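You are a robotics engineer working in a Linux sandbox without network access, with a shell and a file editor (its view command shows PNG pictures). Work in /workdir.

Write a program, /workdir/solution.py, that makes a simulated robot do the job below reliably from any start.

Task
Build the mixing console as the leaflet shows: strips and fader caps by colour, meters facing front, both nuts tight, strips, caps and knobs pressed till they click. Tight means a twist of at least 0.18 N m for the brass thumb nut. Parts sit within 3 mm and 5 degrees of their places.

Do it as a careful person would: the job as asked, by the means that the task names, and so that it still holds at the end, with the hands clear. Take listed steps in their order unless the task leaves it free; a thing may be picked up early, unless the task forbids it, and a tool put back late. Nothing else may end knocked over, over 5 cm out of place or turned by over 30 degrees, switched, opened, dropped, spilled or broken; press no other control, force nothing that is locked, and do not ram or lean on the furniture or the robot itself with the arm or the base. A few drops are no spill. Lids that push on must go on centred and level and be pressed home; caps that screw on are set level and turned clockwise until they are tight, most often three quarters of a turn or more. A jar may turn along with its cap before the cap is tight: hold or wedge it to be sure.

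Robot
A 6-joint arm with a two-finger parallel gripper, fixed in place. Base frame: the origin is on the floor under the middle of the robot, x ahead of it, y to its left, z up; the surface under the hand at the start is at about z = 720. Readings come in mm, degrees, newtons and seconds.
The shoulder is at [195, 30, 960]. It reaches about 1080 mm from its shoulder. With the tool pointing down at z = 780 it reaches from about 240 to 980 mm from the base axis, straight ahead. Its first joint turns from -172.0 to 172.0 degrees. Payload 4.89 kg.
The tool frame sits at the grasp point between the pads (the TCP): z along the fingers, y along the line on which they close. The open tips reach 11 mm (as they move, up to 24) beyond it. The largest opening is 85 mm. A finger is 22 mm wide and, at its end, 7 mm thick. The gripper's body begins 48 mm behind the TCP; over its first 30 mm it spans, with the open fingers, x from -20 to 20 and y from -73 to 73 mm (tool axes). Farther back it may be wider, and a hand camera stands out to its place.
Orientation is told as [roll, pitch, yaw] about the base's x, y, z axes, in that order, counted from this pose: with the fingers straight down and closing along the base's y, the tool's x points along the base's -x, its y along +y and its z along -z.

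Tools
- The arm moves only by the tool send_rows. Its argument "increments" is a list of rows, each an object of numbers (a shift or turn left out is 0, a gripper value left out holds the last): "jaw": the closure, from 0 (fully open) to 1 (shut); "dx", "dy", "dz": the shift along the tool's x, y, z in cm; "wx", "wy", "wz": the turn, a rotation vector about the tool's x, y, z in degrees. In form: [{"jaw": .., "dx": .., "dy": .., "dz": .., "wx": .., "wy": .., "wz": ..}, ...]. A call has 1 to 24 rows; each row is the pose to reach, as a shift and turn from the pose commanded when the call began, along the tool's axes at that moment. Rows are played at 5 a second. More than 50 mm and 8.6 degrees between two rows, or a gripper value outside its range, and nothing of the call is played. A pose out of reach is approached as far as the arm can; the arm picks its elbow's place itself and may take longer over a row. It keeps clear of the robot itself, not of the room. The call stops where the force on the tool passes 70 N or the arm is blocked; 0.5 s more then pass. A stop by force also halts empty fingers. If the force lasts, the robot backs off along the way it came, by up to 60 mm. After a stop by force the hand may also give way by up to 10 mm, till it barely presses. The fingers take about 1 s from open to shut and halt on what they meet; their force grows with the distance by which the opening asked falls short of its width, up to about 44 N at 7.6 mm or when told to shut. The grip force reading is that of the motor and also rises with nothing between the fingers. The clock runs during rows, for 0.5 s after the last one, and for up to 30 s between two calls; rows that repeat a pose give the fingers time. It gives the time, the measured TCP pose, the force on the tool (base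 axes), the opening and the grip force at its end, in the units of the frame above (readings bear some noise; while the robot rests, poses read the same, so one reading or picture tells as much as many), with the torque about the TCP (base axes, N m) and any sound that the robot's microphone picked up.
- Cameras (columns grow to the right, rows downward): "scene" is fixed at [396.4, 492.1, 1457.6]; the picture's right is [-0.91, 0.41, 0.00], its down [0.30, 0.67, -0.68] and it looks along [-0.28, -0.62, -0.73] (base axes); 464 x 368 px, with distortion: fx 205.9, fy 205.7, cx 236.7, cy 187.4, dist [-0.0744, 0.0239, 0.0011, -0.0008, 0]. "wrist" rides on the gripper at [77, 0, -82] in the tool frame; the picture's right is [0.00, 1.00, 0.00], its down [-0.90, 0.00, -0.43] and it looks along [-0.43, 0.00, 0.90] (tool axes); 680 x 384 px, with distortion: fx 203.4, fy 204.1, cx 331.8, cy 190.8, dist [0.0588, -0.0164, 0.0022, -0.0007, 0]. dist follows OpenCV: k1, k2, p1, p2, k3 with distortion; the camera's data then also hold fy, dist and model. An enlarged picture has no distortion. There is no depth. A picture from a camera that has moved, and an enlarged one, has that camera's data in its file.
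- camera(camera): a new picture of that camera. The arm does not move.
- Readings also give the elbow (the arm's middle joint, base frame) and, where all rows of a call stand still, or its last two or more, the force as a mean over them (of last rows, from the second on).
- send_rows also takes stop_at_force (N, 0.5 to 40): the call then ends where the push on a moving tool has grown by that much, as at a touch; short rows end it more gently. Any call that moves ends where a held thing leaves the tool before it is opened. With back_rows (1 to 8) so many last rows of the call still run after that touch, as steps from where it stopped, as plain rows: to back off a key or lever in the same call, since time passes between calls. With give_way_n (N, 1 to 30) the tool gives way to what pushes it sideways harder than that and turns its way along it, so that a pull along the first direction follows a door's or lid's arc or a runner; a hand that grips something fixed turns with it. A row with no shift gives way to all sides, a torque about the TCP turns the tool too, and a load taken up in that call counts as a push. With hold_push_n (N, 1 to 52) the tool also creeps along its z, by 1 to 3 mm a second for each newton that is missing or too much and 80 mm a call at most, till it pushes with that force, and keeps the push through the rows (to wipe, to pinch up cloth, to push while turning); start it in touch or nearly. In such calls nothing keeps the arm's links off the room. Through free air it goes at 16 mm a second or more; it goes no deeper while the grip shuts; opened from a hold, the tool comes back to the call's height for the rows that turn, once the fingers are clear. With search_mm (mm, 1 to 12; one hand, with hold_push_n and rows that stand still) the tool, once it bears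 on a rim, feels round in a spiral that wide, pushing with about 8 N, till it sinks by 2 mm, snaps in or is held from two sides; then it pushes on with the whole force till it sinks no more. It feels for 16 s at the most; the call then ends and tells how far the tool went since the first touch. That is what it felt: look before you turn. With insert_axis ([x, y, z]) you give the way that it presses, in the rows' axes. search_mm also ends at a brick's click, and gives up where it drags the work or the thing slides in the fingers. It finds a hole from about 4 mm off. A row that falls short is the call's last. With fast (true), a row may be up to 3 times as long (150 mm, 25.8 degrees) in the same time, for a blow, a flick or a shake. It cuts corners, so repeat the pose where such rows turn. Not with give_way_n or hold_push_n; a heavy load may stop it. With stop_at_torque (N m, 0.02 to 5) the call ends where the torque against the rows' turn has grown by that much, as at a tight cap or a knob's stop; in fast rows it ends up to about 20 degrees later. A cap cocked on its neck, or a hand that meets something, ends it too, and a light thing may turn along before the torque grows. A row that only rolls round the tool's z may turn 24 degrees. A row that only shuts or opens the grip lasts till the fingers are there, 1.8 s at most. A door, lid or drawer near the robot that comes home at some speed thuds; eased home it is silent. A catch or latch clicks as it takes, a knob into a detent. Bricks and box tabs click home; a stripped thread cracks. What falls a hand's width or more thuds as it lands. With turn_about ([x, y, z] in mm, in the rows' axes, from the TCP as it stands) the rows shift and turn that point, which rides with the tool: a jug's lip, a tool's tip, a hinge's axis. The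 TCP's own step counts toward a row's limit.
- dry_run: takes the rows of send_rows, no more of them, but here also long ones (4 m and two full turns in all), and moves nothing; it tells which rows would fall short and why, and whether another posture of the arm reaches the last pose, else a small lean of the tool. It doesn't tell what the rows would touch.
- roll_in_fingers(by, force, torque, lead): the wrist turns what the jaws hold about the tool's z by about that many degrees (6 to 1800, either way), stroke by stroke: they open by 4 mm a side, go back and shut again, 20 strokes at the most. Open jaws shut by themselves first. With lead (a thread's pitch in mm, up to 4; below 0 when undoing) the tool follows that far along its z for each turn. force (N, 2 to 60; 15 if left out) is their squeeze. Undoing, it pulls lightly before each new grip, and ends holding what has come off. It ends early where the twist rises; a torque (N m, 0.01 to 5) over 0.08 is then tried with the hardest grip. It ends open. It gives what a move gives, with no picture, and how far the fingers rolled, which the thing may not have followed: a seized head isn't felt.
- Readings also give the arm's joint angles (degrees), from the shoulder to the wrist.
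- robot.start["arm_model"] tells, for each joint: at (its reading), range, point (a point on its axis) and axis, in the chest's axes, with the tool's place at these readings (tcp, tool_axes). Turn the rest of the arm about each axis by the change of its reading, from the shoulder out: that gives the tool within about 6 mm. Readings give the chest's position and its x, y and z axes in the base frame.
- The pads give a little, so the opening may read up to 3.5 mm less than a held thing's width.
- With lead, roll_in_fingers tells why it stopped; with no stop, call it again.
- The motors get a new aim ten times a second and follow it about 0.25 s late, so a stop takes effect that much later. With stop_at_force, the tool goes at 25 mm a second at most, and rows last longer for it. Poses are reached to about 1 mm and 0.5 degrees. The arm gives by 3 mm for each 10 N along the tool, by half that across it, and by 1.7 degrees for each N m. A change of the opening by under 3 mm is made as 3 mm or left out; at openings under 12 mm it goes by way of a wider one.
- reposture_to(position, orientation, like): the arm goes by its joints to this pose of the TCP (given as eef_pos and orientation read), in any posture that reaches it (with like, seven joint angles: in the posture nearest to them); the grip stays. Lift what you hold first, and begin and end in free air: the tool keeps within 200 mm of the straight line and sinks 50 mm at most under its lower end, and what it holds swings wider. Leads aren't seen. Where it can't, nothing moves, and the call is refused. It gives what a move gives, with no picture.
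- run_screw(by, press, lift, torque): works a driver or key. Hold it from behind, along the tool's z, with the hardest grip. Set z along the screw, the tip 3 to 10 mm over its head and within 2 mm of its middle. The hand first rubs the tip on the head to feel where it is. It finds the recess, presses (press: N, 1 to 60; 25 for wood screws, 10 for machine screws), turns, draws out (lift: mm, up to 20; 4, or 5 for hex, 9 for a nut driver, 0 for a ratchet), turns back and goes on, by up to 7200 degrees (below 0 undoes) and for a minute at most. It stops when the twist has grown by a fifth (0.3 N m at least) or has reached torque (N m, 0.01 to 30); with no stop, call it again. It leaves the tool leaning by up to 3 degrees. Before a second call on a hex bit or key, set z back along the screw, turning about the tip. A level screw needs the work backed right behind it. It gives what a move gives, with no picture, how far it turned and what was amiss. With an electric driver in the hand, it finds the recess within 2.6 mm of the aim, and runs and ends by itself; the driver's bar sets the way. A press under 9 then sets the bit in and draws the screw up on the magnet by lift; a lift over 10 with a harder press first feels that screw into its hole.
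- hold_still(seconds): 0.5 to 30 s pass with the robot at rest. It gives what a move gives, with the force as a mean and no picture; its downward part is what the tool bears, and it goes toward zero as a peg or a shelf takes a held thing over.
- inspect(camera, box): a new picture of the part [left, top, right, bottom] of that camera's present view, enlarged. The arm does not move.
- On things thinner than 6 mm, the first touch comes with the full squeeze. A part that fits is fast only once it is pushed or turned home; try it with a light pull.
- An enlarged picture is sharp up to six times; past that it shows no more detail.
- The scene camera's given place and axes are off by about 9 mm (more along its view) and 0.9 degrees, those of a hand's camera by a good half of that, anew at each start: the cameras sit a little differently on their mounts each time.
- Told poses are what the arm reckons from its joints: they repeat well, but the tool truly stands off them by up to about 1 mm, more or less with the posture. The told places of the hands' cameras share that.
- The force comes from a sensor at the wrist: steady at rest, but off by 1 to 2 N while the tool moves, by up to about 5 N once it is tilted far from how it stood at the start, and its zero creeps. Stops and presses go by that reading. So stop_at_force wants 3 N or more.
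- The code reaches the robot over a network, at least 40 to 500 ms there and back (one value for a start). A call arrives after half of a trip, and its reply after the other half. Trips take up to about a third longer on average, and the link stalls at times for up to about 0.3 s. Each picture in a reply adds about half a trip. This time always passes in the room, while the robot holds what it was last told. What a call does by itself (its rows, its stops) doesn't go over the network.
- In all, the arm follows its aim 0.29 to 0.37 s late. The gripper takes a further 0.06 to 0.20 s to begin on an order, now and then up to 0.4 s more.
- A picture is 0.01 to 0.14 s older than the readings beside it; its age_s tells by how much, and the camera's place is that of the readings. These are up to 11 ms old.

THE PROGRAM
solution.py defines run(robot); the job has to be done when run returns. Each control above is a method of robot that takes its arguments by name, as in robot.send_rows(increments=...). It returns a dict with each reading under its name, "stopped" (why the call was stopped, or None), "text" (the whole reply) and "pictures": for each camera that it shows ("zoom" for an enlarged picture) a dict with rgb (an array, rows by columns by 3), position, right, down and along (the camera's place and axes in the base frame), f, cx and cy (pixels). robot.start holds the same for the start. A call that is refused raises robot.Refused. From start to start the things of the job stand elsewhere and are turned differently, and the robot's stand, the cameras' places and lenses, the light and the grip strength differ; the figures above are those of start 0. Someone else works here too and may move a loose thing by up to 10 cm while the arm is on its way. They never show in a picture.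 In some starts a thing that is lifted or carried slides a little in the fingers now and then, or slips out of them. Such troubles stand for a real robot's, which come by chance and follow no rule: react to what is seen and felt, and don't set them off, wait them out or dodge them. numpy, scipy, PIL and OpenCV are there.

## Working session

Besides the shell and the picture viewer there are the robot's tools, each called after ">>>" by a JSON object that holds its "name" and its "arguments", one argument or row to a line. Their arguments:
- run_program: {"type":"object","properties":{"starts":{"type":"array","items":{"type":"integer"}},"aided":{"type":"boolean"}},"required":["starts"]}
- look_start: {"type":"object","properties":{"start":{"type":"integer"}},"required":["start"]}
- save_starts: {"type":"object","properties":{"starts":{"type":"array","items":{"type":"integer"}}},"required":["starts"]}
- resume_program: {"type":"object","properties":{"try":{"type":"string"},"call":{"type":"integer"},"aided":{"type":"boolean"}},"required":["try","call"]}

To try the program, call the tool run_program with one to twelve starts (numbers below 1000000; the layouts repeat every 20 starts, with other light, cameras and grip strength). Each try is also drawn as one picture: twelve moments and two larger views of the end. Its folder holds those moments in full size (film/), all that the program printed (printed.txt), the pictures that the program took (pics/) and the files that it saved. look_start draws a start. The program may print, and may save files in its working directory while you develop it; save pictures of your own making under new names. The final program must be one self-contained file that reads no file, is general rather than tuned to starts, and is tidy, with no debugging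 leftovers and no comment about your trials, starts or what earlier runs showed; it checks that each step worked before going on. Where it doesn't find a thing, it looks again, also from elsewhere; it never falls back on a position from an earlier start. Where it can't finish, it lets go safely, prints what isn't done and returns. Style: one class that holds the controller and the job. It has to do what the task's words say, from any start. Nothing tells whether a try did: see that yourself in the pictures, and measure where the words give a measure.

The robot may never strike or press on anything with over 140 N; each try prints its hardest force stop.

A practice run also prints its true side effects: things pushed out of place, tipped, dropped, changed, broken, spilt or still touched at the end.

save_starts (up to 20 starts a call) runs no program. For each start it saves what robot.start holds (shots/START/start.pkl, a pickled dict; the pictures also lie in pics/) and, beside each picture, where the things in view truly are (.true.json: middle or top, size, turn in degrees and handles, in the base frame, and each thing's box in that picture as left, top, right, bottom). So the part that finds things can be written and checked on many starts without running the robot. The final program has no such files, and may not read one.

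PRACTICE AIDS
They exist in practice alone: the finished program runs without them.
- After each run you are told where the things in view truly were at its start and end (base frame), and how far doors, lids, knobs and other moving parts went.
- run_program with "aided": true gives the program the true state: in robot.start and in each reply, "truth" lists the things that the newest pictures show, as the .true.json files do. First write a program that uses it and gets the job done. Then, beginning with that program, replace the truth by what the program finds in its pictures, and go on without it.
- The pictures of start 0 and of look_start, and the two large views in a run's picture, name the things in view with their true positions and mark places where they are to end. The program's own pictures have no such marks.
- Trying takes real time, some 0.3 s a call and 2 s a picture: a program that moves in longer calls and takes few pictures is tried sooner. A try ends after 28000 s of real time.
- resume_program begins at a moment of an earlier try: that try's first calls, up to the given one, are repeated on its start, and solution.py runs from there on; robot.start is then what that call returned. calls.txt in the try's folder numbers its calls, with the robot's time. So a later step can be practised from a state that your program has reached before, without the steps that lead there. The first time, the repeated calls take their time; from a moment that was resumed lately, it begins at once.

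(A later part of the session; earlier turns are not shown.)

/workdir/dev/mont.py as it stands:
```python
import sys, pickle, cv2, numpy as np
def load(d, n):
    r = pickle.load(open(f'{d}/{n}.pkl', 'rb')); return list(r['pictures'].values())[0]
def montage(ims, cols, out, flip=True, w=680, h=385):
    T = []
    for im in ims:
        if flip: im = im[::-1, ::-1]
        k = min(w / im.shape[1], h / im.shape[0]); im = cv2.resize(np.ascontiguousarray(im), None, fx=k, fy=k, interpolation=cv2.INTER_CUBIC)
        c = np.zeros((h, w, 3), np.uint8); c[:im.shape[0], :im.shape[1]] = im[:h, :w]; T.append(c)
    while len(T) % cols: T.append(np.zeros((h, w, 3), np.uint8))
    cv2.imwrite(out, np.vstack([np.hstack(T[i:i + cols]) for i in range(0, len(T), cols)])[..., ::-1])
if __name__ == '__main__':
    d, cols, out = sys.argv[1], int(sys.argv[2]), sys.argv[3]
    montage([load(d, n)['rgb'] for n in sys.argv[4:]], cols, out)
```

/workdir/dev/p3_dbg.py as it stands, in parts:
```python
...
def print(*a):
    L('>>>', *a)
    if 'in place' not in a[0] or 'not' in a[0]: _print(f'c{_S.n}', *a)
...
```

```bash
cd /workdir && for s in 21 22 23 26; do echo == $s; grep -h 'SITS' runs/016_start$s/log.txt | cut -c9-150 | awk 'NR%4==0 || /False/'; done | cut -c1-120; grep -h 'c6[0-9]\]\|c70\]' runs/016_start21/log.txt | cut -c1-260
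```

```text
== 21
c101] SITS True blue strip [0.43, -0.01, 0.0, 0.0, 0.0, 0.26] [0.95]
c121] SITS True green strip [0.26, 0.08, 0.0, 0.0, 0.0, 0.14] [0.98]
c140] SITS True red strip [0.12, 0.11, 0.0, 0.0, 0.0, 0.09] [0.97]
c140] SITS True white strip [0.38, 0.1, 0.0, 0.0, 0.0, 0.11] [0.98]
c177] SITS True red strip [0.11, 0.07, 0.0, 0.0, 0.0, 0.05] [0.97]
c177] SITS True white strip [0.36, 0.11, 0.0, 0.0, 0.0, 0.1] [0.97]
c192] SITS True red fader cap [0.26, 0.05, 0.0, 0.0, 0.0, -179.84] [0.95]
c256] SITS True white fader cap [0.28, -0.0, 0.0, 0.0, 0.0, 0.2] [0.93]
c259] SITS True blue strip [0.32, 0.08, 0.0, 0.0, 0.0, 0.37] [0.95]
c259] SITS True right nut [0.27, -0.47, 0.0, 0.0, 0.0, 0.0] [0.76]
c259] SITS True blue fader cap [-0.08, -0.11, 0.0, 0.0, 0.0, -0.26] [0.9]
c309] SITS True knob of the green strip [0.63, 0.05, 0.0, 0.0, 0.0, -0.0] [0.93]
c328] SITS True green strip [0.26, 0.07, 0.0, 0.0, 0.0, 0.18] [0.95]
c328] SITS True left nut [-0.13, 0.69, 0.0, 0.0, 0.0, 0.0] [0.77]
c328] SITS True green fader cap [-0.12, -0.13, 0.0, 0.0, 0.0, -0.2] [0.9]
c328] SITS True knob of the yellow strip [0.05, 0.14, 0.0, 0.0, 0.0, 0.07] [0.93]
== 22
c115] SITS True blue strip [-0.16, 0.14, 0.0, 0.0, 0.0, 0.03] [0.95]
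c135] SITS True green strip [-0.1, 0.08, 0.0, 0.0, 0.0, -0.29] [0.98]
c154] SITS True red strip [-0.01, -0.09, 0.0, 0.0, 0.0, -0.06] [0.98]
c154] SITS True white strip [-0.19, 0.08, 0.0, 0.0, 0.0, -0.25] [0.98]
c190] SITS True red strip [0.0, -0.09, 0.0, 0.0, 0.0, -0.06] [0.99]
c190] SITS True white strip [-0.18, 0.08, 0.0, 0.0, 0.0, -0.25] [0.98]
c205] SITS True red fader cap [0.52, -0.12, 0.0, 0.0, 0.0, 179.6] [0.96]
c269] SITS True white fader cap [0.1, -0.11, 0.0, 0.0, 0.0, -0.66] [0.95]
c272] SITS True blue strip [-0.05, 0.09, 0.0, 0.0, 0.0, 0.0] [0.92]
c272] SITS True right nut [-0.17, -0.65, 0.0, 0.0, 0.0, -0.0] [0.76]
c272] SITS True blue fader cap [-0.09, -0.11, 0.0, 0.0, 0.0, -0.17] [0.86]
c325] SITS True knob of the green strip [-0.03, -0.08, 0.0, 0.0, 0.0, 0.0] [0.91]
c344] SITS True green strip [-0.03, 0.08, 0.0, 0.0, 0.0, -0.24] [0.94]
c344] SITS True left nut [-0.33, 0.43, 0.0, 0.0, 0.0, -0.0] [0.69]
c344] SITS True green fader cap [-0.11, -0.04, 0.0, 0.0, 0.0, -0.6] [0.93]
c344] SITS True knob of the yellow strip [0.03, 0.15, 0.0, 0.0, 0.0, -0.02] [0.9]
== 23
c86] SITS True blue strip [0.04, 0.01, 0.0, 0.0, 0.0, 0.12] [0.94]
c106] SITS True green strip [0.06, -0.1, 0.0, 0.0, 0.0, 0.2] [0.97]
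c125] SITS True red strip [0.1, 0.01, 0.0, 0.0, 0.0, 0.03] [0.96]
c125] SITS True white strip [-0.01, -0.03, 0.0, 0.0, 0.0, 0.06] [0.95]
c162] SITS True red strip [0.1, -0.02, 0.0, 0.0, 0.0, 0.04] [0.97]
c162] SITS True white strip [0.0, -0.02, 0.0, 0.0, 0.0, 0.07] [0.96]
c177] SITS True red fader cap [0.52, -0.03, 0.0, 0.0, 0.0, -179.83] [0.96]
c241] SITS True white fader cap [0.26, -0.33, 0.0, 0.0, 0.0, -0.19] [0.97]
c244] SITS True blue strip [0.02, -0.1, 0.0, 0.0, 0.0, 0.03] [0.93]
c244] SITS True right nut [-0.14, -0.89, 0.0, 0.0, 0.0, 0.0] [0.75]
c244] SITS True blue fader cap [-0.07, -0.17, 0.0, 0.0, 0.0, 0.43] [0.89]
c293] SITS True knob of the green strip [0.55, -0.36, 0.0, 0.0, 0.0, -0.0] [0.95]
c312] SITS True green strip [0.06, -0.12, 0.0, 0.0, 0.0, 0.23] [0.94]
c312] SITS True left nut [0.0, 0.24, 0.0, 0.0, 0.0, 0.0] [0.7]
c312] SITS True green fader cap [-0.1, -0.18, 0.0, 0.0, 0.0, 0.24] [0.83]
c312] SITS True knob of the yellow strip [0.11, 0.0, 0.0, 0.0, 0.0, 0.04] [0.89]
== 26
c95] SITS True blue strip [0.12, 0.2, 0.0, 0.0, 0.0, -0.03] [0.97]
c115] SITS True green strip [0.17, -0.07, 0.0, 0.0, 0.0, -0.05] [0.98]
c134] SITS True red strip [0.21, -0.06, 0.0, 0.0, 0.0, 0.23] [0.97]
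c134] SITS True white strip [0.05, 0.21, 0.0, 0.0, 0.0, -0.05] [0.95]
c178] SITS True red strip [0.18, -0.01, 0.0, 0.0, 0.0, 0.23] [0.97]
c178] SITS True white strip [0.04, 0.18, 0.0, 0.0, 0.0, -0.04] [0.96]
c193] SITS True red fader cap [0.53, -0.12, 0.0, 0.0, 0.0, -179.61] [0.92]
c263] SITS True white fader cap [-0.05, 0.01, 0.0, 0.0, 0.0, 0.68] [0.91]
c266] SITS True blue strip [0.07, 0.04, 0.0, 0.0, 0.0, -0.05] [0.92]
c266] SITS True right nut [-0.39, -0.61, 0.0, 0.0, 0.0, -0.0] [0.81]
c266] SITS True blue fader cap [-0.07, -0.15, 0.0, 0.0, 0.0, 0.88] [0.91]
c315] SITS True knob of the green strip [0.33, 0.1, 0.0, 0.0, 0.0, 0.0] [0.96]
c334] SITS True green strip [0.12, -0.11, 0.0, 0.0, 0.0, -0.09] [0.95]
c334] SITS True left nut [0.03, 0.33, 0.0, 0.0, 0.0, 0.0] [0.74]
c334] SITS True green fader cap [-0.1, -0.26, 0.0, 0.0, 0.0, 0.89] [0.85]
c334] SITS True knob of the yellow strip [0.07, -0.06, 0.0, 0.0, 0.0, 0.02] [0.86]
[ 130.7 c60]    send_rows  [551.7, 122.8, 859.4] [-0.1, -0.2, -0.9] F [0.2, -0.4, 0.3] g 42.5 
[ 132.4 c61]    send_rows  [552.0, 123.0, 810.4] [-0.1, 0.1, -0.9] F [-0.3, 0.3, 0.5] g 42.5 
[ 132.4 c62]    inspect pic 18 [108, 76, 570, 337]
[ 132.4 c62] check green strip [551.6, 123.58, 748.71, 0.0, 0.0, -1.06] -> [551.24, 123.74, 748.71, 0.0, 0.0, -1.07]
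[ 132.4 c62] check q [0.94, 0.91]
[ 135.7 c63]    send_rows {'stop_at_force': 5} [551.5, 124.0, 797.2] [-0.1, 0.1, -0.9] F [-0.1, 0.2, 0.3] g 42.5 
[ 137.4 c64]    send_rows  [551.4, 124.0, 797.4] [-0.1, 0.1, -0.9] F [-0.7, 0.1, 0.5] g 31.9 
[ 139.3 c65]    send_rows  [551.2, 123.9, 867.8] [0.0, 0.0, -0.9] F [-0.1, -0.2, 0.0] g 0.0 stopped in row 4: the held thing left the tool; the commanded pose is now the measured one
[ 139.3 c65] >>> green strip: it slipped out of the fingers
[ 141.2 c66]    send_rows  [551.2, 124.1, 903.1] [-0.1, 0.1, -0.9] F [-0.3, 0.1, 0.0] g 0.0 
[ 143.0 c67]    send_rows  [600.7, 124.0, 960.0] [0.1, 8.8, 0.1] F [-0.7, -0.1, 0.7] g 73.2 
[ 143.0 c68]    inspect pic 19 [135, 10, 527, 232]
[ 143.0 c68] check q [0.9, 0.76, 0.9, 0.76]
[ 143.0 c68] seek green strip None -> [551.17, 127.55, 748.71, 0.0, 0.0, -3.85]
[ 143.0 c68] seek q [0.9, 0.76, 0.94, 0.83, 0.91, 0.77, 0.76, 0.9, 0.69, 0.65, 0.82, 0.94, 0.77, 0.91, 0.68, 0.6, 0.65, 0.69, 0.69, 0.66, 0.73, 0.66, 0.69, 0.62, 0.73, 0.7, 0.62, 0.68]
[ 143.0 c68] plan green strip (32, [551.17, 127.55, 796.83, 0.0, 0.0, -3.85], 42, 0, -34.9)
[ 147.7 c69]    send_rows  [552.0, 127.3, 858.4] [0.1, -0.2, -3.9] F [0.2, -0.3, 0.3] g 41.5 
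[ 149.6 c70]    send_rows  [550.0, 127.4, 810.7] [0.1, 0.0, -3.9] F [-0.1, 0.0, 0.8] g 41.5 
```

```bash
cd /workdir && cat > /tmp/land.py <<'E'
import re,glob,sys,numpy as np
np.set_printoptions(precision=2,suppress=True,linewidth=200)
rows=[]
for f in sorted(glob.glob(sys.argv[1])):
    L=open(f).read().split('\n'); hist=[]
    for l in L:
        m=re.search(r'landed (\w+) \[(.*?)\] \[(.*?)\]',l)
        if m: hist.append(np.r_[np.array(m[2].split(),float),np.array(m[3].split(),float)])
        if 'HELD' in l: k=len(hist)
        if 'ENTER' in l and len(hist)>=k+2: rows.append((l.split('ENTER')[1].split('height')[0],hist[k-1],hist[k],hist[k+1]))
A=np.array([r[1:] for r in rows])
print(len(A))
for i,n in enumerate(('hover','entry+3','touch')): print(n,'mean',A[:,i].mean(0),'sd',A[:,i].std(0),'max',np.abs(A[:,i]).max(0))
for c in (0,1,5): print('xy..z'[c] if c<2 else 'yaw',np.corrcoef(A[:,:,c].T).round(2).tolist())
print(np.round(np.hypot(A[:,1,0],A[:,1,1]),1))
E
python3 /tmp/land.py 'runs/016_*/log.txt'; sed -n 1,12p runs/016_start22/calls.txt | cut -c1-200
```

```text
69
hover mean [ 0.05  0.08  0.01 -0.01  0.02 -0.01] sd [0.39 0.37 0.48 0.17 0.18 0.16] max [1.08 1.02 1.66 0.5  0.4  0.36]
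entry+3 mean [ 0.14 -0.11  0.04  0.02 -0.04  0.03] sd [0.35 0.37 0.43 0.14 0.17 0.17] max [1.01 0.93 1.17 0.5  0.49 0.55]
touch mean [ 0.3  -0.07  3.3   0.02 -0.01  0.01] sd [0.33 0.27 3.61 0.15 0.16 0.14] max [ 0.9   0.76 18.56  0.37  0.43  0.32]
x [[1.0, 0.32, 0.02], [0.32, 1.0, 0.11], [0.02, 0.11, 1.0]]
y [[1.0, -0.05, -0.08], [-0.05, 1.0, 0.23], [-0.08, 0.23, 1.0]]
yaw [[1.0, 0.2, 0.03], [0.2, 1.0, 0.56], [0.03, 0.56, 1.0]]
[0.2 0.3 0.6 0.2 0.4 0.3 1.4 0.9 0.6 0.5 0.4 0.3 0.4 0.6 0.4 0.3 0.8 0.7 0.3 0.2 0.6 0.8 0.6 0.2 0.4 0.1 0.9 0.5 0.8 0.8 0.7 0.4 0.1 1.  0.8 0.4 0.4 0.8 0.3 0.5 0.1 0.4 0.5 0.3 0.5 0.2 0.2 0.7 0.5
 0.5 0.6 0.4 0.3 0.5 0.1 0.  0.4 0.4 0.7 0.6 0.7 0.9 0.4 0.4 0.3 0.2 0.7 0.3 0.7]
1 2.2 s send_rows
2 2.3 s inspect
3 5.1 s send_rows
4 5.2 s inspect
5 7.3 s send_rows
6 7.4 s inspect
7 10.3 s send_rows
8 10.4 s inspect
9 13.4 s send_rows
10 13.5 s inspect
11 18.6 s send_rows
12 19.8 s send_rows
```

```bash
cd /workdir && python3 - <<'E'
import json,collections
names=collections.defaultdict(list)
for s in range(20):
    for cam in ('scene','wrist'):
        t=json.load(open(f'shots/{s}/pics/000_{cam}.true.json'))
        if s==0 and cam=='scene': print(json.dumps(t)[:700])
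        L=t if isinstance(t,list) else t.get('things',t)
        for o in L: names[o.get('name')].append((s,o))
for n,v in names.items(): print(n,len(v),{k:x for k,x in v[0][1].items() if k not in('name','box')})
E
python3 - <<'E'
import sys; sys.path.insert(0,'/workdir/dev')
from mont import montage
import cv2
ims=[cv2.cvtColor(cv2.imread(f'/workdir/shots/{s}/pics/000_scene.png'),cv2.COLOR_BGR2RGB) for s in (2,4,7,9,12,15)]
montage(ims,3,'/tmp/a.png',w=500,h=396)
E
```

```text
{"time_s": 0.0, "things": [{"name": "meter bridge", "centre": [747.0, -458.0, 769.0], "size": [242.0, 38.0, 42.0], "yaw": -90.0, "tilt": 0, "foot_top_z": [748.0, 790.0], "box": [89, 160, 101, 193]}, {"name": "red channel strip", "centre": [637.0, 115.0, 770.0], "size": [32.0, 130.0, 44.0], "yaw": -90.0, "tilt": 0, "foot_top_z": [748.0, 792.0], "box": [103, 257, 146, 281]}, {"name": "yellow channel strip", "centre": [649.0, 15.0, 770.0], "size": [32.0, 130.0, 44.0], "yaw": -90.0, "tilt": 0, "foot_top_z": [748.0, 792.0], "box": [99, 234, 138, 257]}, {"name": "green channel strip", "centre": [637.0, 215.0, 770.0], "size": [32.0, 130.0, 44.0], "yaw": -90.0, "tilt": 0, "foot_top_z": [748.0, 792.0
meter bridge 40 {'centre': [747.0, -458.0, 769.0], 'size': [242.0, 38.0, 42.0], 'yaw': -90.0, 'tilt': 0, 'foot_top_z': [748.0, 790.0]}
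red channel strip 40 {'centre': [637.0, 115.0, 770.0], 'size': [32.0, 130.0, 44.0], 'yaw': -90.0, 'tilt': 0, 'foot_top_z': [748.0, 792.0]}
yellow channel strip 40 {'centre': [649.0, 15.0, 770.0], 'size': [32.0, 130.0, 44.0], 'yaw': -90.0, 'tilt': 0, 'foot_top_z': [748.0, 792.0]}
green channel strip 40 {'centre': [637.0, 215.0, 770.0], 'size': [32.0, 130.0, 44.0], 'yaw': -90.0, 'tilt': 0, 'foot_top_z': [748.0, 792.0]}
blue channel strip 40 {'centre': [649.0, 65.0, 770.0], 'size': [32.0, 130.0, 44.0], 'yaw': -90.0, 'tilt': 0, 'foot_top_z': [748.0, 792.0]}
white main strip 40 {'centre': [637.0, 165.0, 769.0], 'size': [32.0, 130.0, 42.0], 'yaw': -90.0, 'tilt': 0, 'foot_top_z': [748.0, 790.0]}
brass thumb nut 80 {'centre': [682.0, -395.0, 755.0], 'size': [28.0, 28.0, 14.0], 'yaw': -90.0, 'tilt': 0, 'foot_top_z': [748.0, 762.0]}
red fader cap 40 {'centre': [565.0, -455.0, 754.0], 'size': [14.0, 22.0, 13.0], 'yaw': -102.0, 'tilt': 0, 'foot_top_z': [748.0, 761.0]}
yellow fader cap 38 {'centre': [565.0, -355.0, 754.0], 'size': [14.0, 22.0, 13.0], 'yaw': -96.0, 'tilt': 0, 'foot_top_z': [748.0, 761.0]}
green fader cap 40 {'centre': [565.0, -555.0, 754.0], 'size': [14.0, 22.0, 13.0], 'yaw': -90.0, 'tilt': 0, 'foot_top_z': [748.0, 761.0]}
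blue fader cap 40 {'centre': [565.0, -405.0, 754.0], 'size': [14.0, 22.0, 13.0], 'yaw': -84.0, 'tilt': 0, 'foot_top_z': [748.0, 761.0]}
white fader cap 40 {'centre': [565.0, -505.0, 754.0], 'size': [14.0, 22.0, 13.0], 'yaw': -78.0, 'tilt': 0, 'foot_top_z': [748.0, 761.0]}
gain knob 120 {'centre': [625.0, -360.0, 755.0], 'size': [16.0, 16.0, 15.0], 'yaw': -90.0, 'tilt': 0, 'foot_top_z': [748.0, 763.0]}
polishing cloth 2 {'centre': [334.0, -872.0, 740.0], 'corners': [[407.0, -822.0, 721.0], [245.0, -781.0, 721.0], [242.0, -860.0, 729.0], [417.0, -933.0, 722.0]], 'top_z': 789.0, 'own_corners': [[362.0, -888.0, 724.0], [417.0, -933.0, 722.0], [332.0, -826.0, 721.0], [245.0, -781.0, 721.0]], 'lies_open': 0.22}
```

View /tmp/a.png

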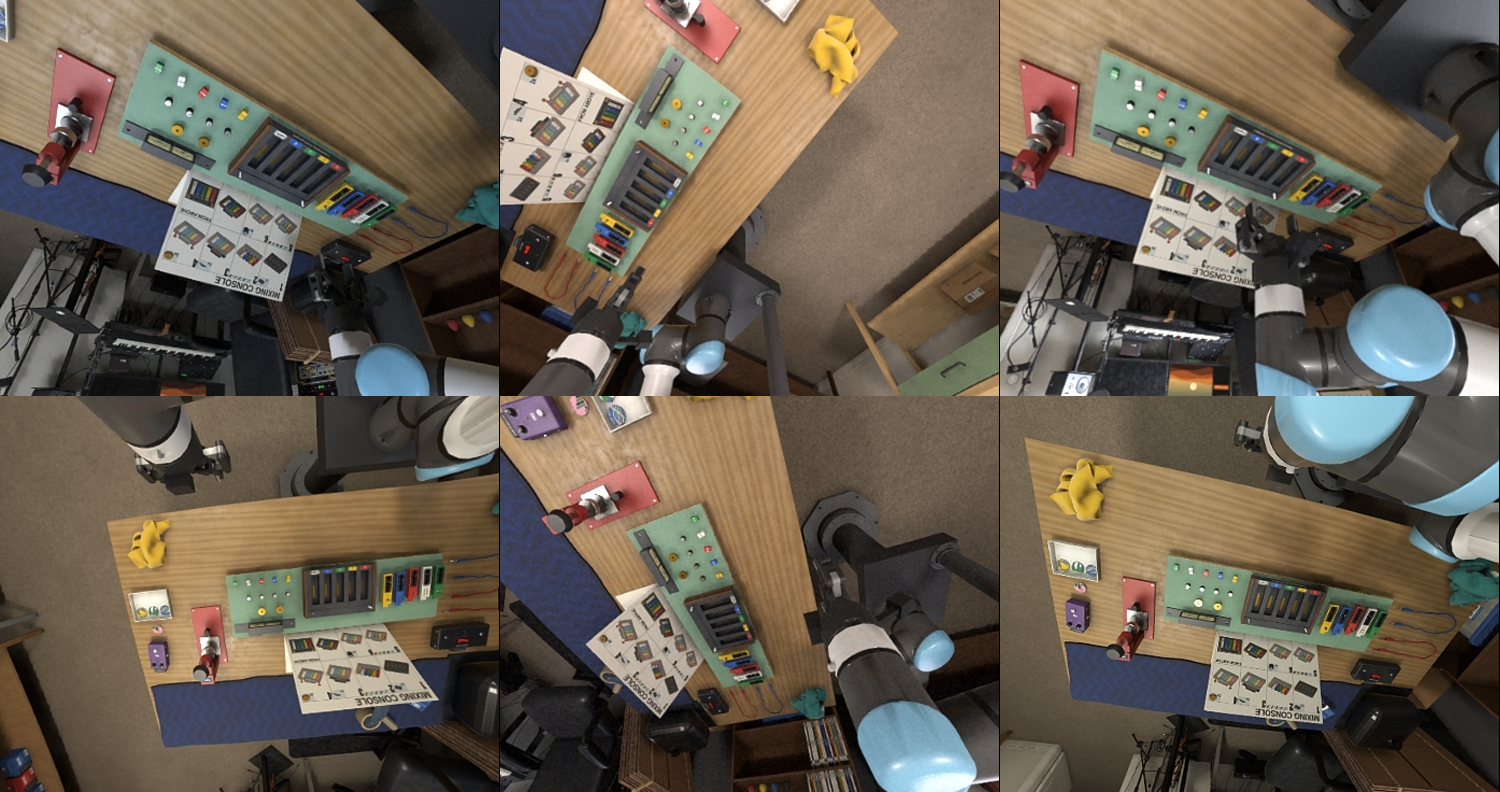

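```bash
cd /workdir && python3 - <<'E'
import json,pickle,numpy as np,cv2
# lever knob (grey disc) pixel in the montage, per start
obs={2:(37,175,0,0),7:(1012,181,1000,0),9:(205,678,0,396),12:(561,520,500,396),15:(1115,655,1000,396)}
A=[];B=[]
for s,(u,v,ox,oy) in obs.items():
    st=pickle.load(open(f'shots/{s}/start.pkl','rb')); p=st['pictures']['scene']
    t=json.load(open(f'shots/{s}/pics/000_scene.true.json'))['things']
    br=[o for o in t if o['name']=='meter bridge'][0]['centre']; fr=np.array([br[0]-117,br[1]+288,0])
    h,w=p['rgb'].shape[:2]
    px=np.array([[[(u-ox)*w/500,(v-oy)*h/396]]])
    K=np.array([[p['f'],0,p['cx']],[0,p.get('fy',p['f']),p['cy']],[0,0,1]])
    x,y=cv2.undistortPoints(px,K,np.array(p['dist']))[0,0]
    d=x*np.array(p['right'])+y*np.array(p['down'])+np.array(p['along']); d/=np.linalg.norm(d)
    M=np.eye(3)-np.outer(d,d); A.append(M); B.append(M@(np.array(p['position'])-fr))
X=np.linalg.lstsq(np.vstack(A),np.concatenate(B),rcond=None)[0]; print(X,[np.linalg.norm(a@X-b).round() for a,b in zip(A,B)])
for s in range(20):
    st=pickle.load(open(f'shots/{s}/start.pkl','rb')); t=json.load(open(f'shots/{s}/pics/000_scene.true.json'))['things']
    br=[o for o in t if o['name']=='meter bridge'][0]['centre']
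    print(s,st['eef_pos'],st['orientation'],(br[0]-117,br[1]+288),np.round(st['joint angles']).tolist(), st['chest position'])
E
```

```text
[-342.33313294 -223.99078452 1271.41079979] [np.float64(48.0), np.float64(67.0), np.float64(139.0), np.float64(80.0), np.float64(97.0)]
0 [302.8, -477.9, 1081.9] [0.0, 0.0, 0.0] (630.0, -170.0) [-78.0, 4.0, 0.0, 95.0, 99.0, 90.0, -78.0] [0.0, 0.1, 960.0]
1 [138.8, -440.9, 1000.3] [0.0, 0.0, 0.0] (580.0, -270.0) [-97.0, -5.0, 0.0, 116.0, 111.0, 90.0, -97.0] [0.2, 0.1, 960.1]
2 [582.3, -19.5, 1017.8] [0.0, 0.0, 0.0] (580.0, -120.0) [-17.0, 4.0, 0.0, 104.0, 108.0, 90.0, -17.0] [-0.1, 0.1, 959.8]
3 [497.0, -135.8, 1088.7] [-0.1, 0.1, 0.0] (480.0, -220.0) [-34.0, -7.0, 0.0, 104.0, 98.0, 90.0, -34.0] [-0.0, -0.2, 959.9]
4 [387.1, -210.2, 1070.3] [0.0, 0.0, 0.0] (530.0, -270.0) [-53.0, -17.0, 0.0, 115.0, 98.0, 90.0, -53.0] [-0.0, 0.1, 960.0]
5 [156.2, -568.0, 1031.9] [0.0, 0.0, 0.0] (530.0, -270.0) [-94.0, 11.0, 0.0, 94.0, 105.0, 90.0, -94.0] [-0.0, -0.1, 960.0]
6 [496.4, -159.2, 1051.4] [0.0, 0.0, 0.0] (580.0, -220.0) [-37.0, -5.0, 0.0, 108.0, 103.0, 90.0, -37.0] [-0.1, -0.3, 960.0]
7 [396.2, -241.8, 998.2] [0.0, 0.0, 0.0] (480.0, -220.0) [-55.0, -10.0, 0.0, 121.0, 111.0, 90.0, -55.0] [0.1, -0.1, 959.9]
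8 [644.8, -7.0, 1083.4] [0.0, 0.0, 0.0] (480.0, -270.0) [-14.0, 11.0, 0.0, 87.0, 98.0, 90.0, -14.0] [-0.1, 0.0, 959.9]
9 [245.3, -583.7, 1064.0] [0.0, 0.0, 0.0] (580.0, -170.0) [-85.0, 15.0, 0.0, 84.0, 99.0, 90.0, -85.0] [-0.0, 0.1, 960.1]
10 [555.4, 76.3, 1098.4] [0.0, 0.0, 0.0] (680.0, -170.0) [-7.0, -1.0, 0.0, 97.0, 97.0, 90.0, -7.0] [0.1, 0.2, 960.0]
11 [483.5, -123.0, 1051.6] [-0.1, 0.0, 0.0] (680.0, -220.0) [-34.0, -8.0, 0.0, 111.0, 103.0, 90.0, -34.0] [-0.0, -0.1, 959.7]
12 [343.8, -393.1, 1088.4] [0.0, 0.0, 0.0] (680.0, -120.0) [-70.0, -3.0, 0.0, 101.0, 98.0, 90.0, -70.0] [-0.0, 0.1, 960.1]
13 [598.7, -9.6, 1037.7] [0.0, 0.0, 0.0] (480.0, -270.0) [-15.0, 6.0, 0.0, 99.0, 105.0, 90.0, -15.0] [-0.0, 0.1, 960.0]
14 [480.3, -261.9, 1072.8] [0.1, -0.2, -0.1] (680.0, -170.0) [-48.0, -1.0, 0.0, 102.0, 100.0, 90.0, -48.0] [-0.1, -0.1, 960.2]
15 [152.7, -447.5, 1014.7] [0.0, -0.1, -0.1] (580.0, -270.0) [-95.0, -5.0, 0.0, 114.0, 109.0, 90.0, -95.0] [-0.1, -0.1, 960.0]
16 [540.3, 149.8, 1024.3] [0.2, 0.0, 0.3] (630.0, -220.0) [2.0, 2.0, 0.0, 106.0, 108.0, 90.0, 2.0] [0.0, -0.1, 959.9]
17 [559.1, -194.7, 1009.2] [0.0, 0.0, 0.0] (630.0, -170.0) [-36.0, 7.0, 0.0, 103.0, 110.0, 90.0, -36.0] [-0.0, 0.1, 959.9]
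18 [207.2, -580.8, 1077.5] [0.0, 0.0, 0.0] (680.0, -220.0) [-89.0, 13.0, 0.0, 85.0, 98.0, 90.0, -89.0] [-0.1, -0.2, 959.9]
19 [459.3, -106.2, 1082.9] [0.0, 0.0, 0.0] (630.0, -270.0) [-34.0, -13.0, 0.0, 110.0, 97.0, 90.0, -34.0] [0.0, 0.0, 959.9]
```

```bash
cd /workdir && cat dev/mont.py; python3 - <<'E'
import json,pickle,numpy as np,cv2
for s in (2,7,9,12,15):
    p=pickle.load(open(f'shots/{s}/start.pkl','rb'))['pictures']['scene']; print(s,p['rgb'].shape,p['position'],p['along'],p['f'],p['cx'],p['cy'])
E
python3 dev/off.py raw 016_start24 9 12 14 17 19 22
```

```text
import sys, pickle, cv2, numpy as np
def load(d, n):
    r = pickle.load(open(f'{d}/{n}.pkl', 'rb')); return list(r['pictures'].values())[0]
def montage(ims, cols, out, flip=True, w=680, h=385):
    T = []
    for im in ims:
        if flip: im = im[::-1, ::-1]
        k = min(w / im.shape[1], h / im.shape[0]); im = cv2.resize(np.ascontiguousarray(im), None, fx=k, fy=k, interpolation=cv2.INTER_CUBIC)
        c = np.zeros((h, w, 3), np.uint8); c[:im.shape[0], :im.shape[1]] = im[:h, :w]; T.append(c)
    while len(T) % cols: T.append(np.zeros((h, w, 3), np.uint8))
    cv2.imwrite(out, np.vstack([np.hstack(T[i:i + cols]) for i in range(0, len(T), cols)])[..., ::-1])
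if __name__ == '__main__':
    d, cols, out = sys.argv[1], int(sys.argv[2]), sys.argv[3]
    montage([load(d, n)['rgb'] for n in sys.argv[4:]], cols, out)
2 (368, 464, 3) [ 228.1 -494.8 1298.6] [ 0.6306  0.4074 -0.6606] 253.2 236.7 187.4
7 (368, 464, 3) [  58.6 -495.1 1299. ] [ 0.6798  0.3814 -0.6264] 245.1 236.7 187.4
9 (368, 464, 3) [ 402.6 -500.3 1454.5] [ 0.2031 -0.022  -0.9789] 176.0 236.7 187.4
12 (368, 464, 3) [ 402.3 -643.3 1456.4] [ 0.1807  0.5247 -0.8319] 219.0 236.7 187.4
15 (368, 464, 3) [ 225.3 -499.  1455.5] [ 0.4213  0.0844 -0.903 ] 209.1 236.7 187.4
```

View /tmp/a.png

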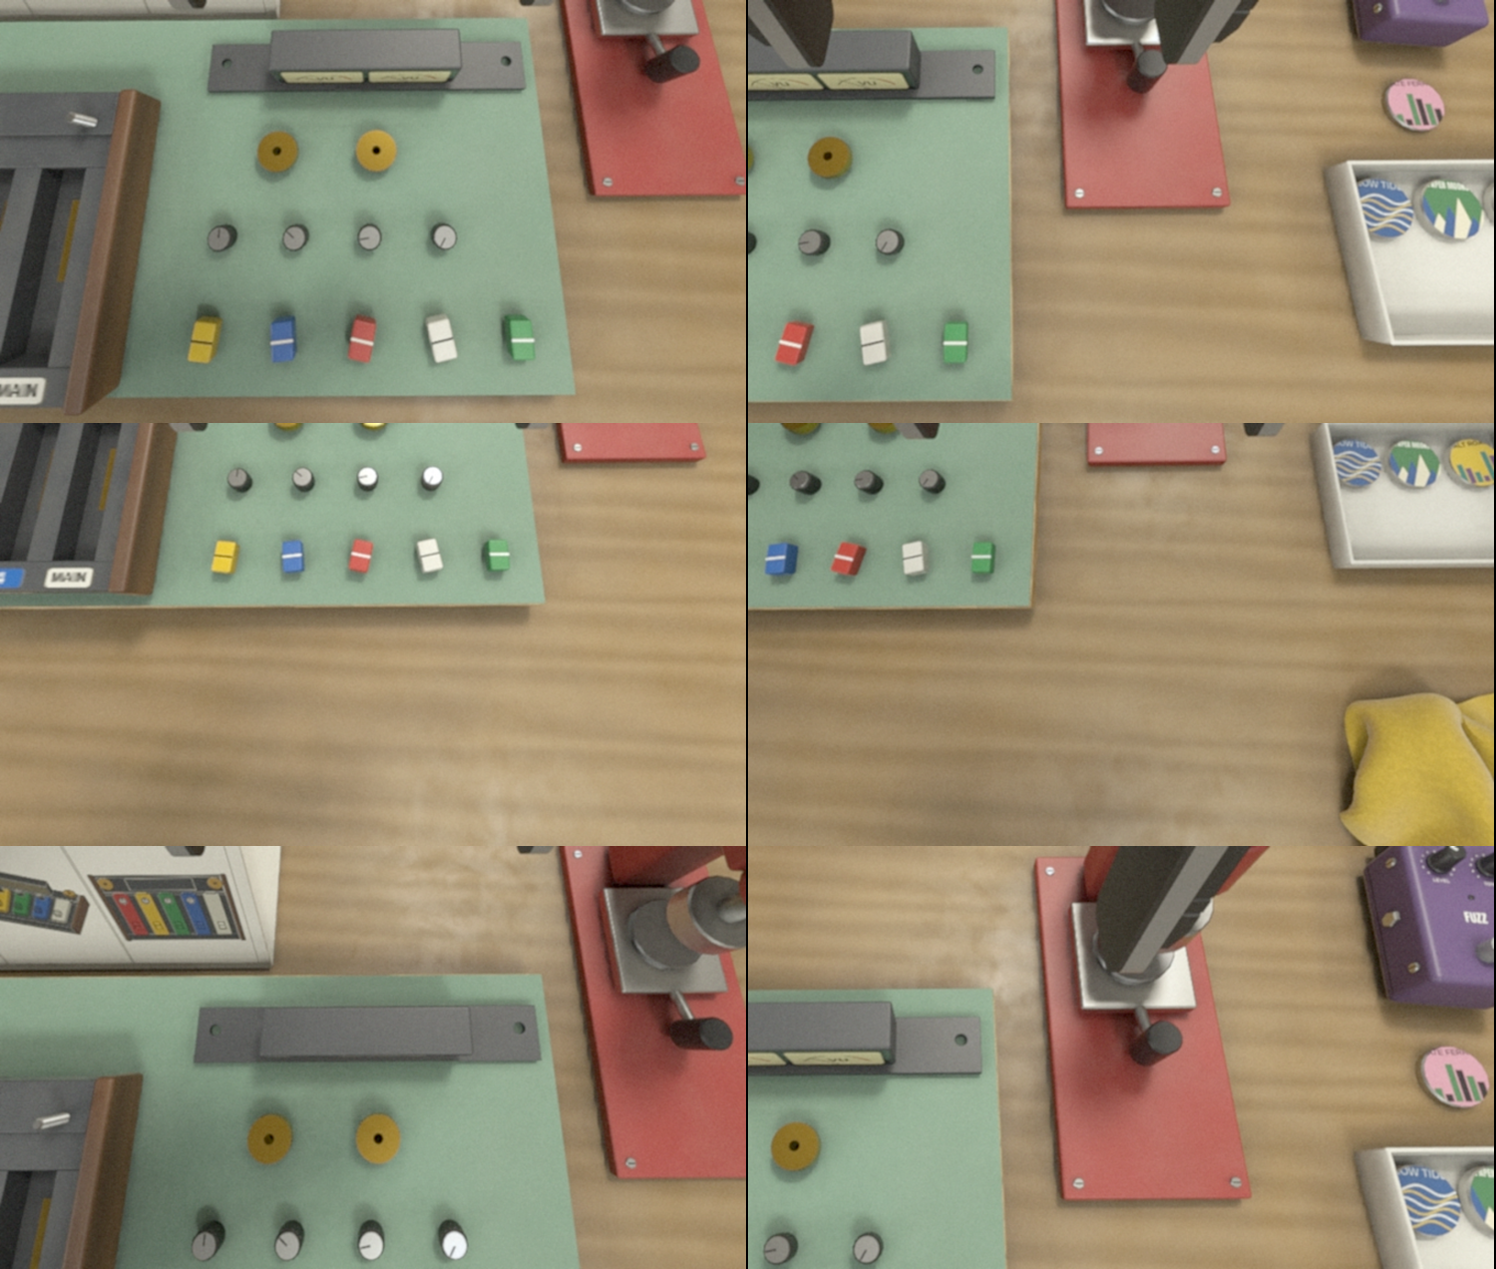

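```bash
cd /workdir && python3 - <<'E'
import json,pickle,numpy as np,cv2
obs={2:(37,175,0,0),7:(1012,181,1000,0),9:(205,678,0,396),12:(561,520,500,396),15:(1115,655,1000,396)}
A=[];B=[]
for s,(u,v,ox,oy) in obs.items():
    st=pickle.load(open(f'shots/{s}/start.pkl','rb')); p=st['pictures']['scene']
    t=json.load(open(f'shots/{s}/pics/000_scene.true.json'))['things']
    br=[o for o in t if o['name']=='meter bridge'][0]['centre']; fr=np.array([br[0]-117,br[1]+288,0])
    h,w=p['rgb'].shape[:2]
    px=np.array([[[w-(u-ox)*w/500,h-(v-oy)*h/396]]])
    K=np.array([[p['f'],0,p['cx']],[0,p.get('fy',p['f']),p['cy']],[0,0,1]])
    x,y=cv2.undistortPoints(px,K,np.array(p['dist']))[0,0]
    d=x*np.array(p['right'])+y*np.array(p['down'])+np.array(p['along']); d/=np.linalg.norm(d)
    M=np.eye(3)-np.outer(d,d); A.append(M); B.append(M@(np.array(p['position'])-fr))
X=np.linalg.lstsq(np.vstack(A),np.concatenate(B),rcond=None)[0]; print(X,[np.linalg.norm(a@X-b).round() for a,b in zip(A,B)])
E
```

```text
[ 188.18270933 -517.79670046  928.49910174] [np.float64(10.0), np.float64(3.0), np.float64(23.0), np.float64(8.0), np.float64(13.0)]
```

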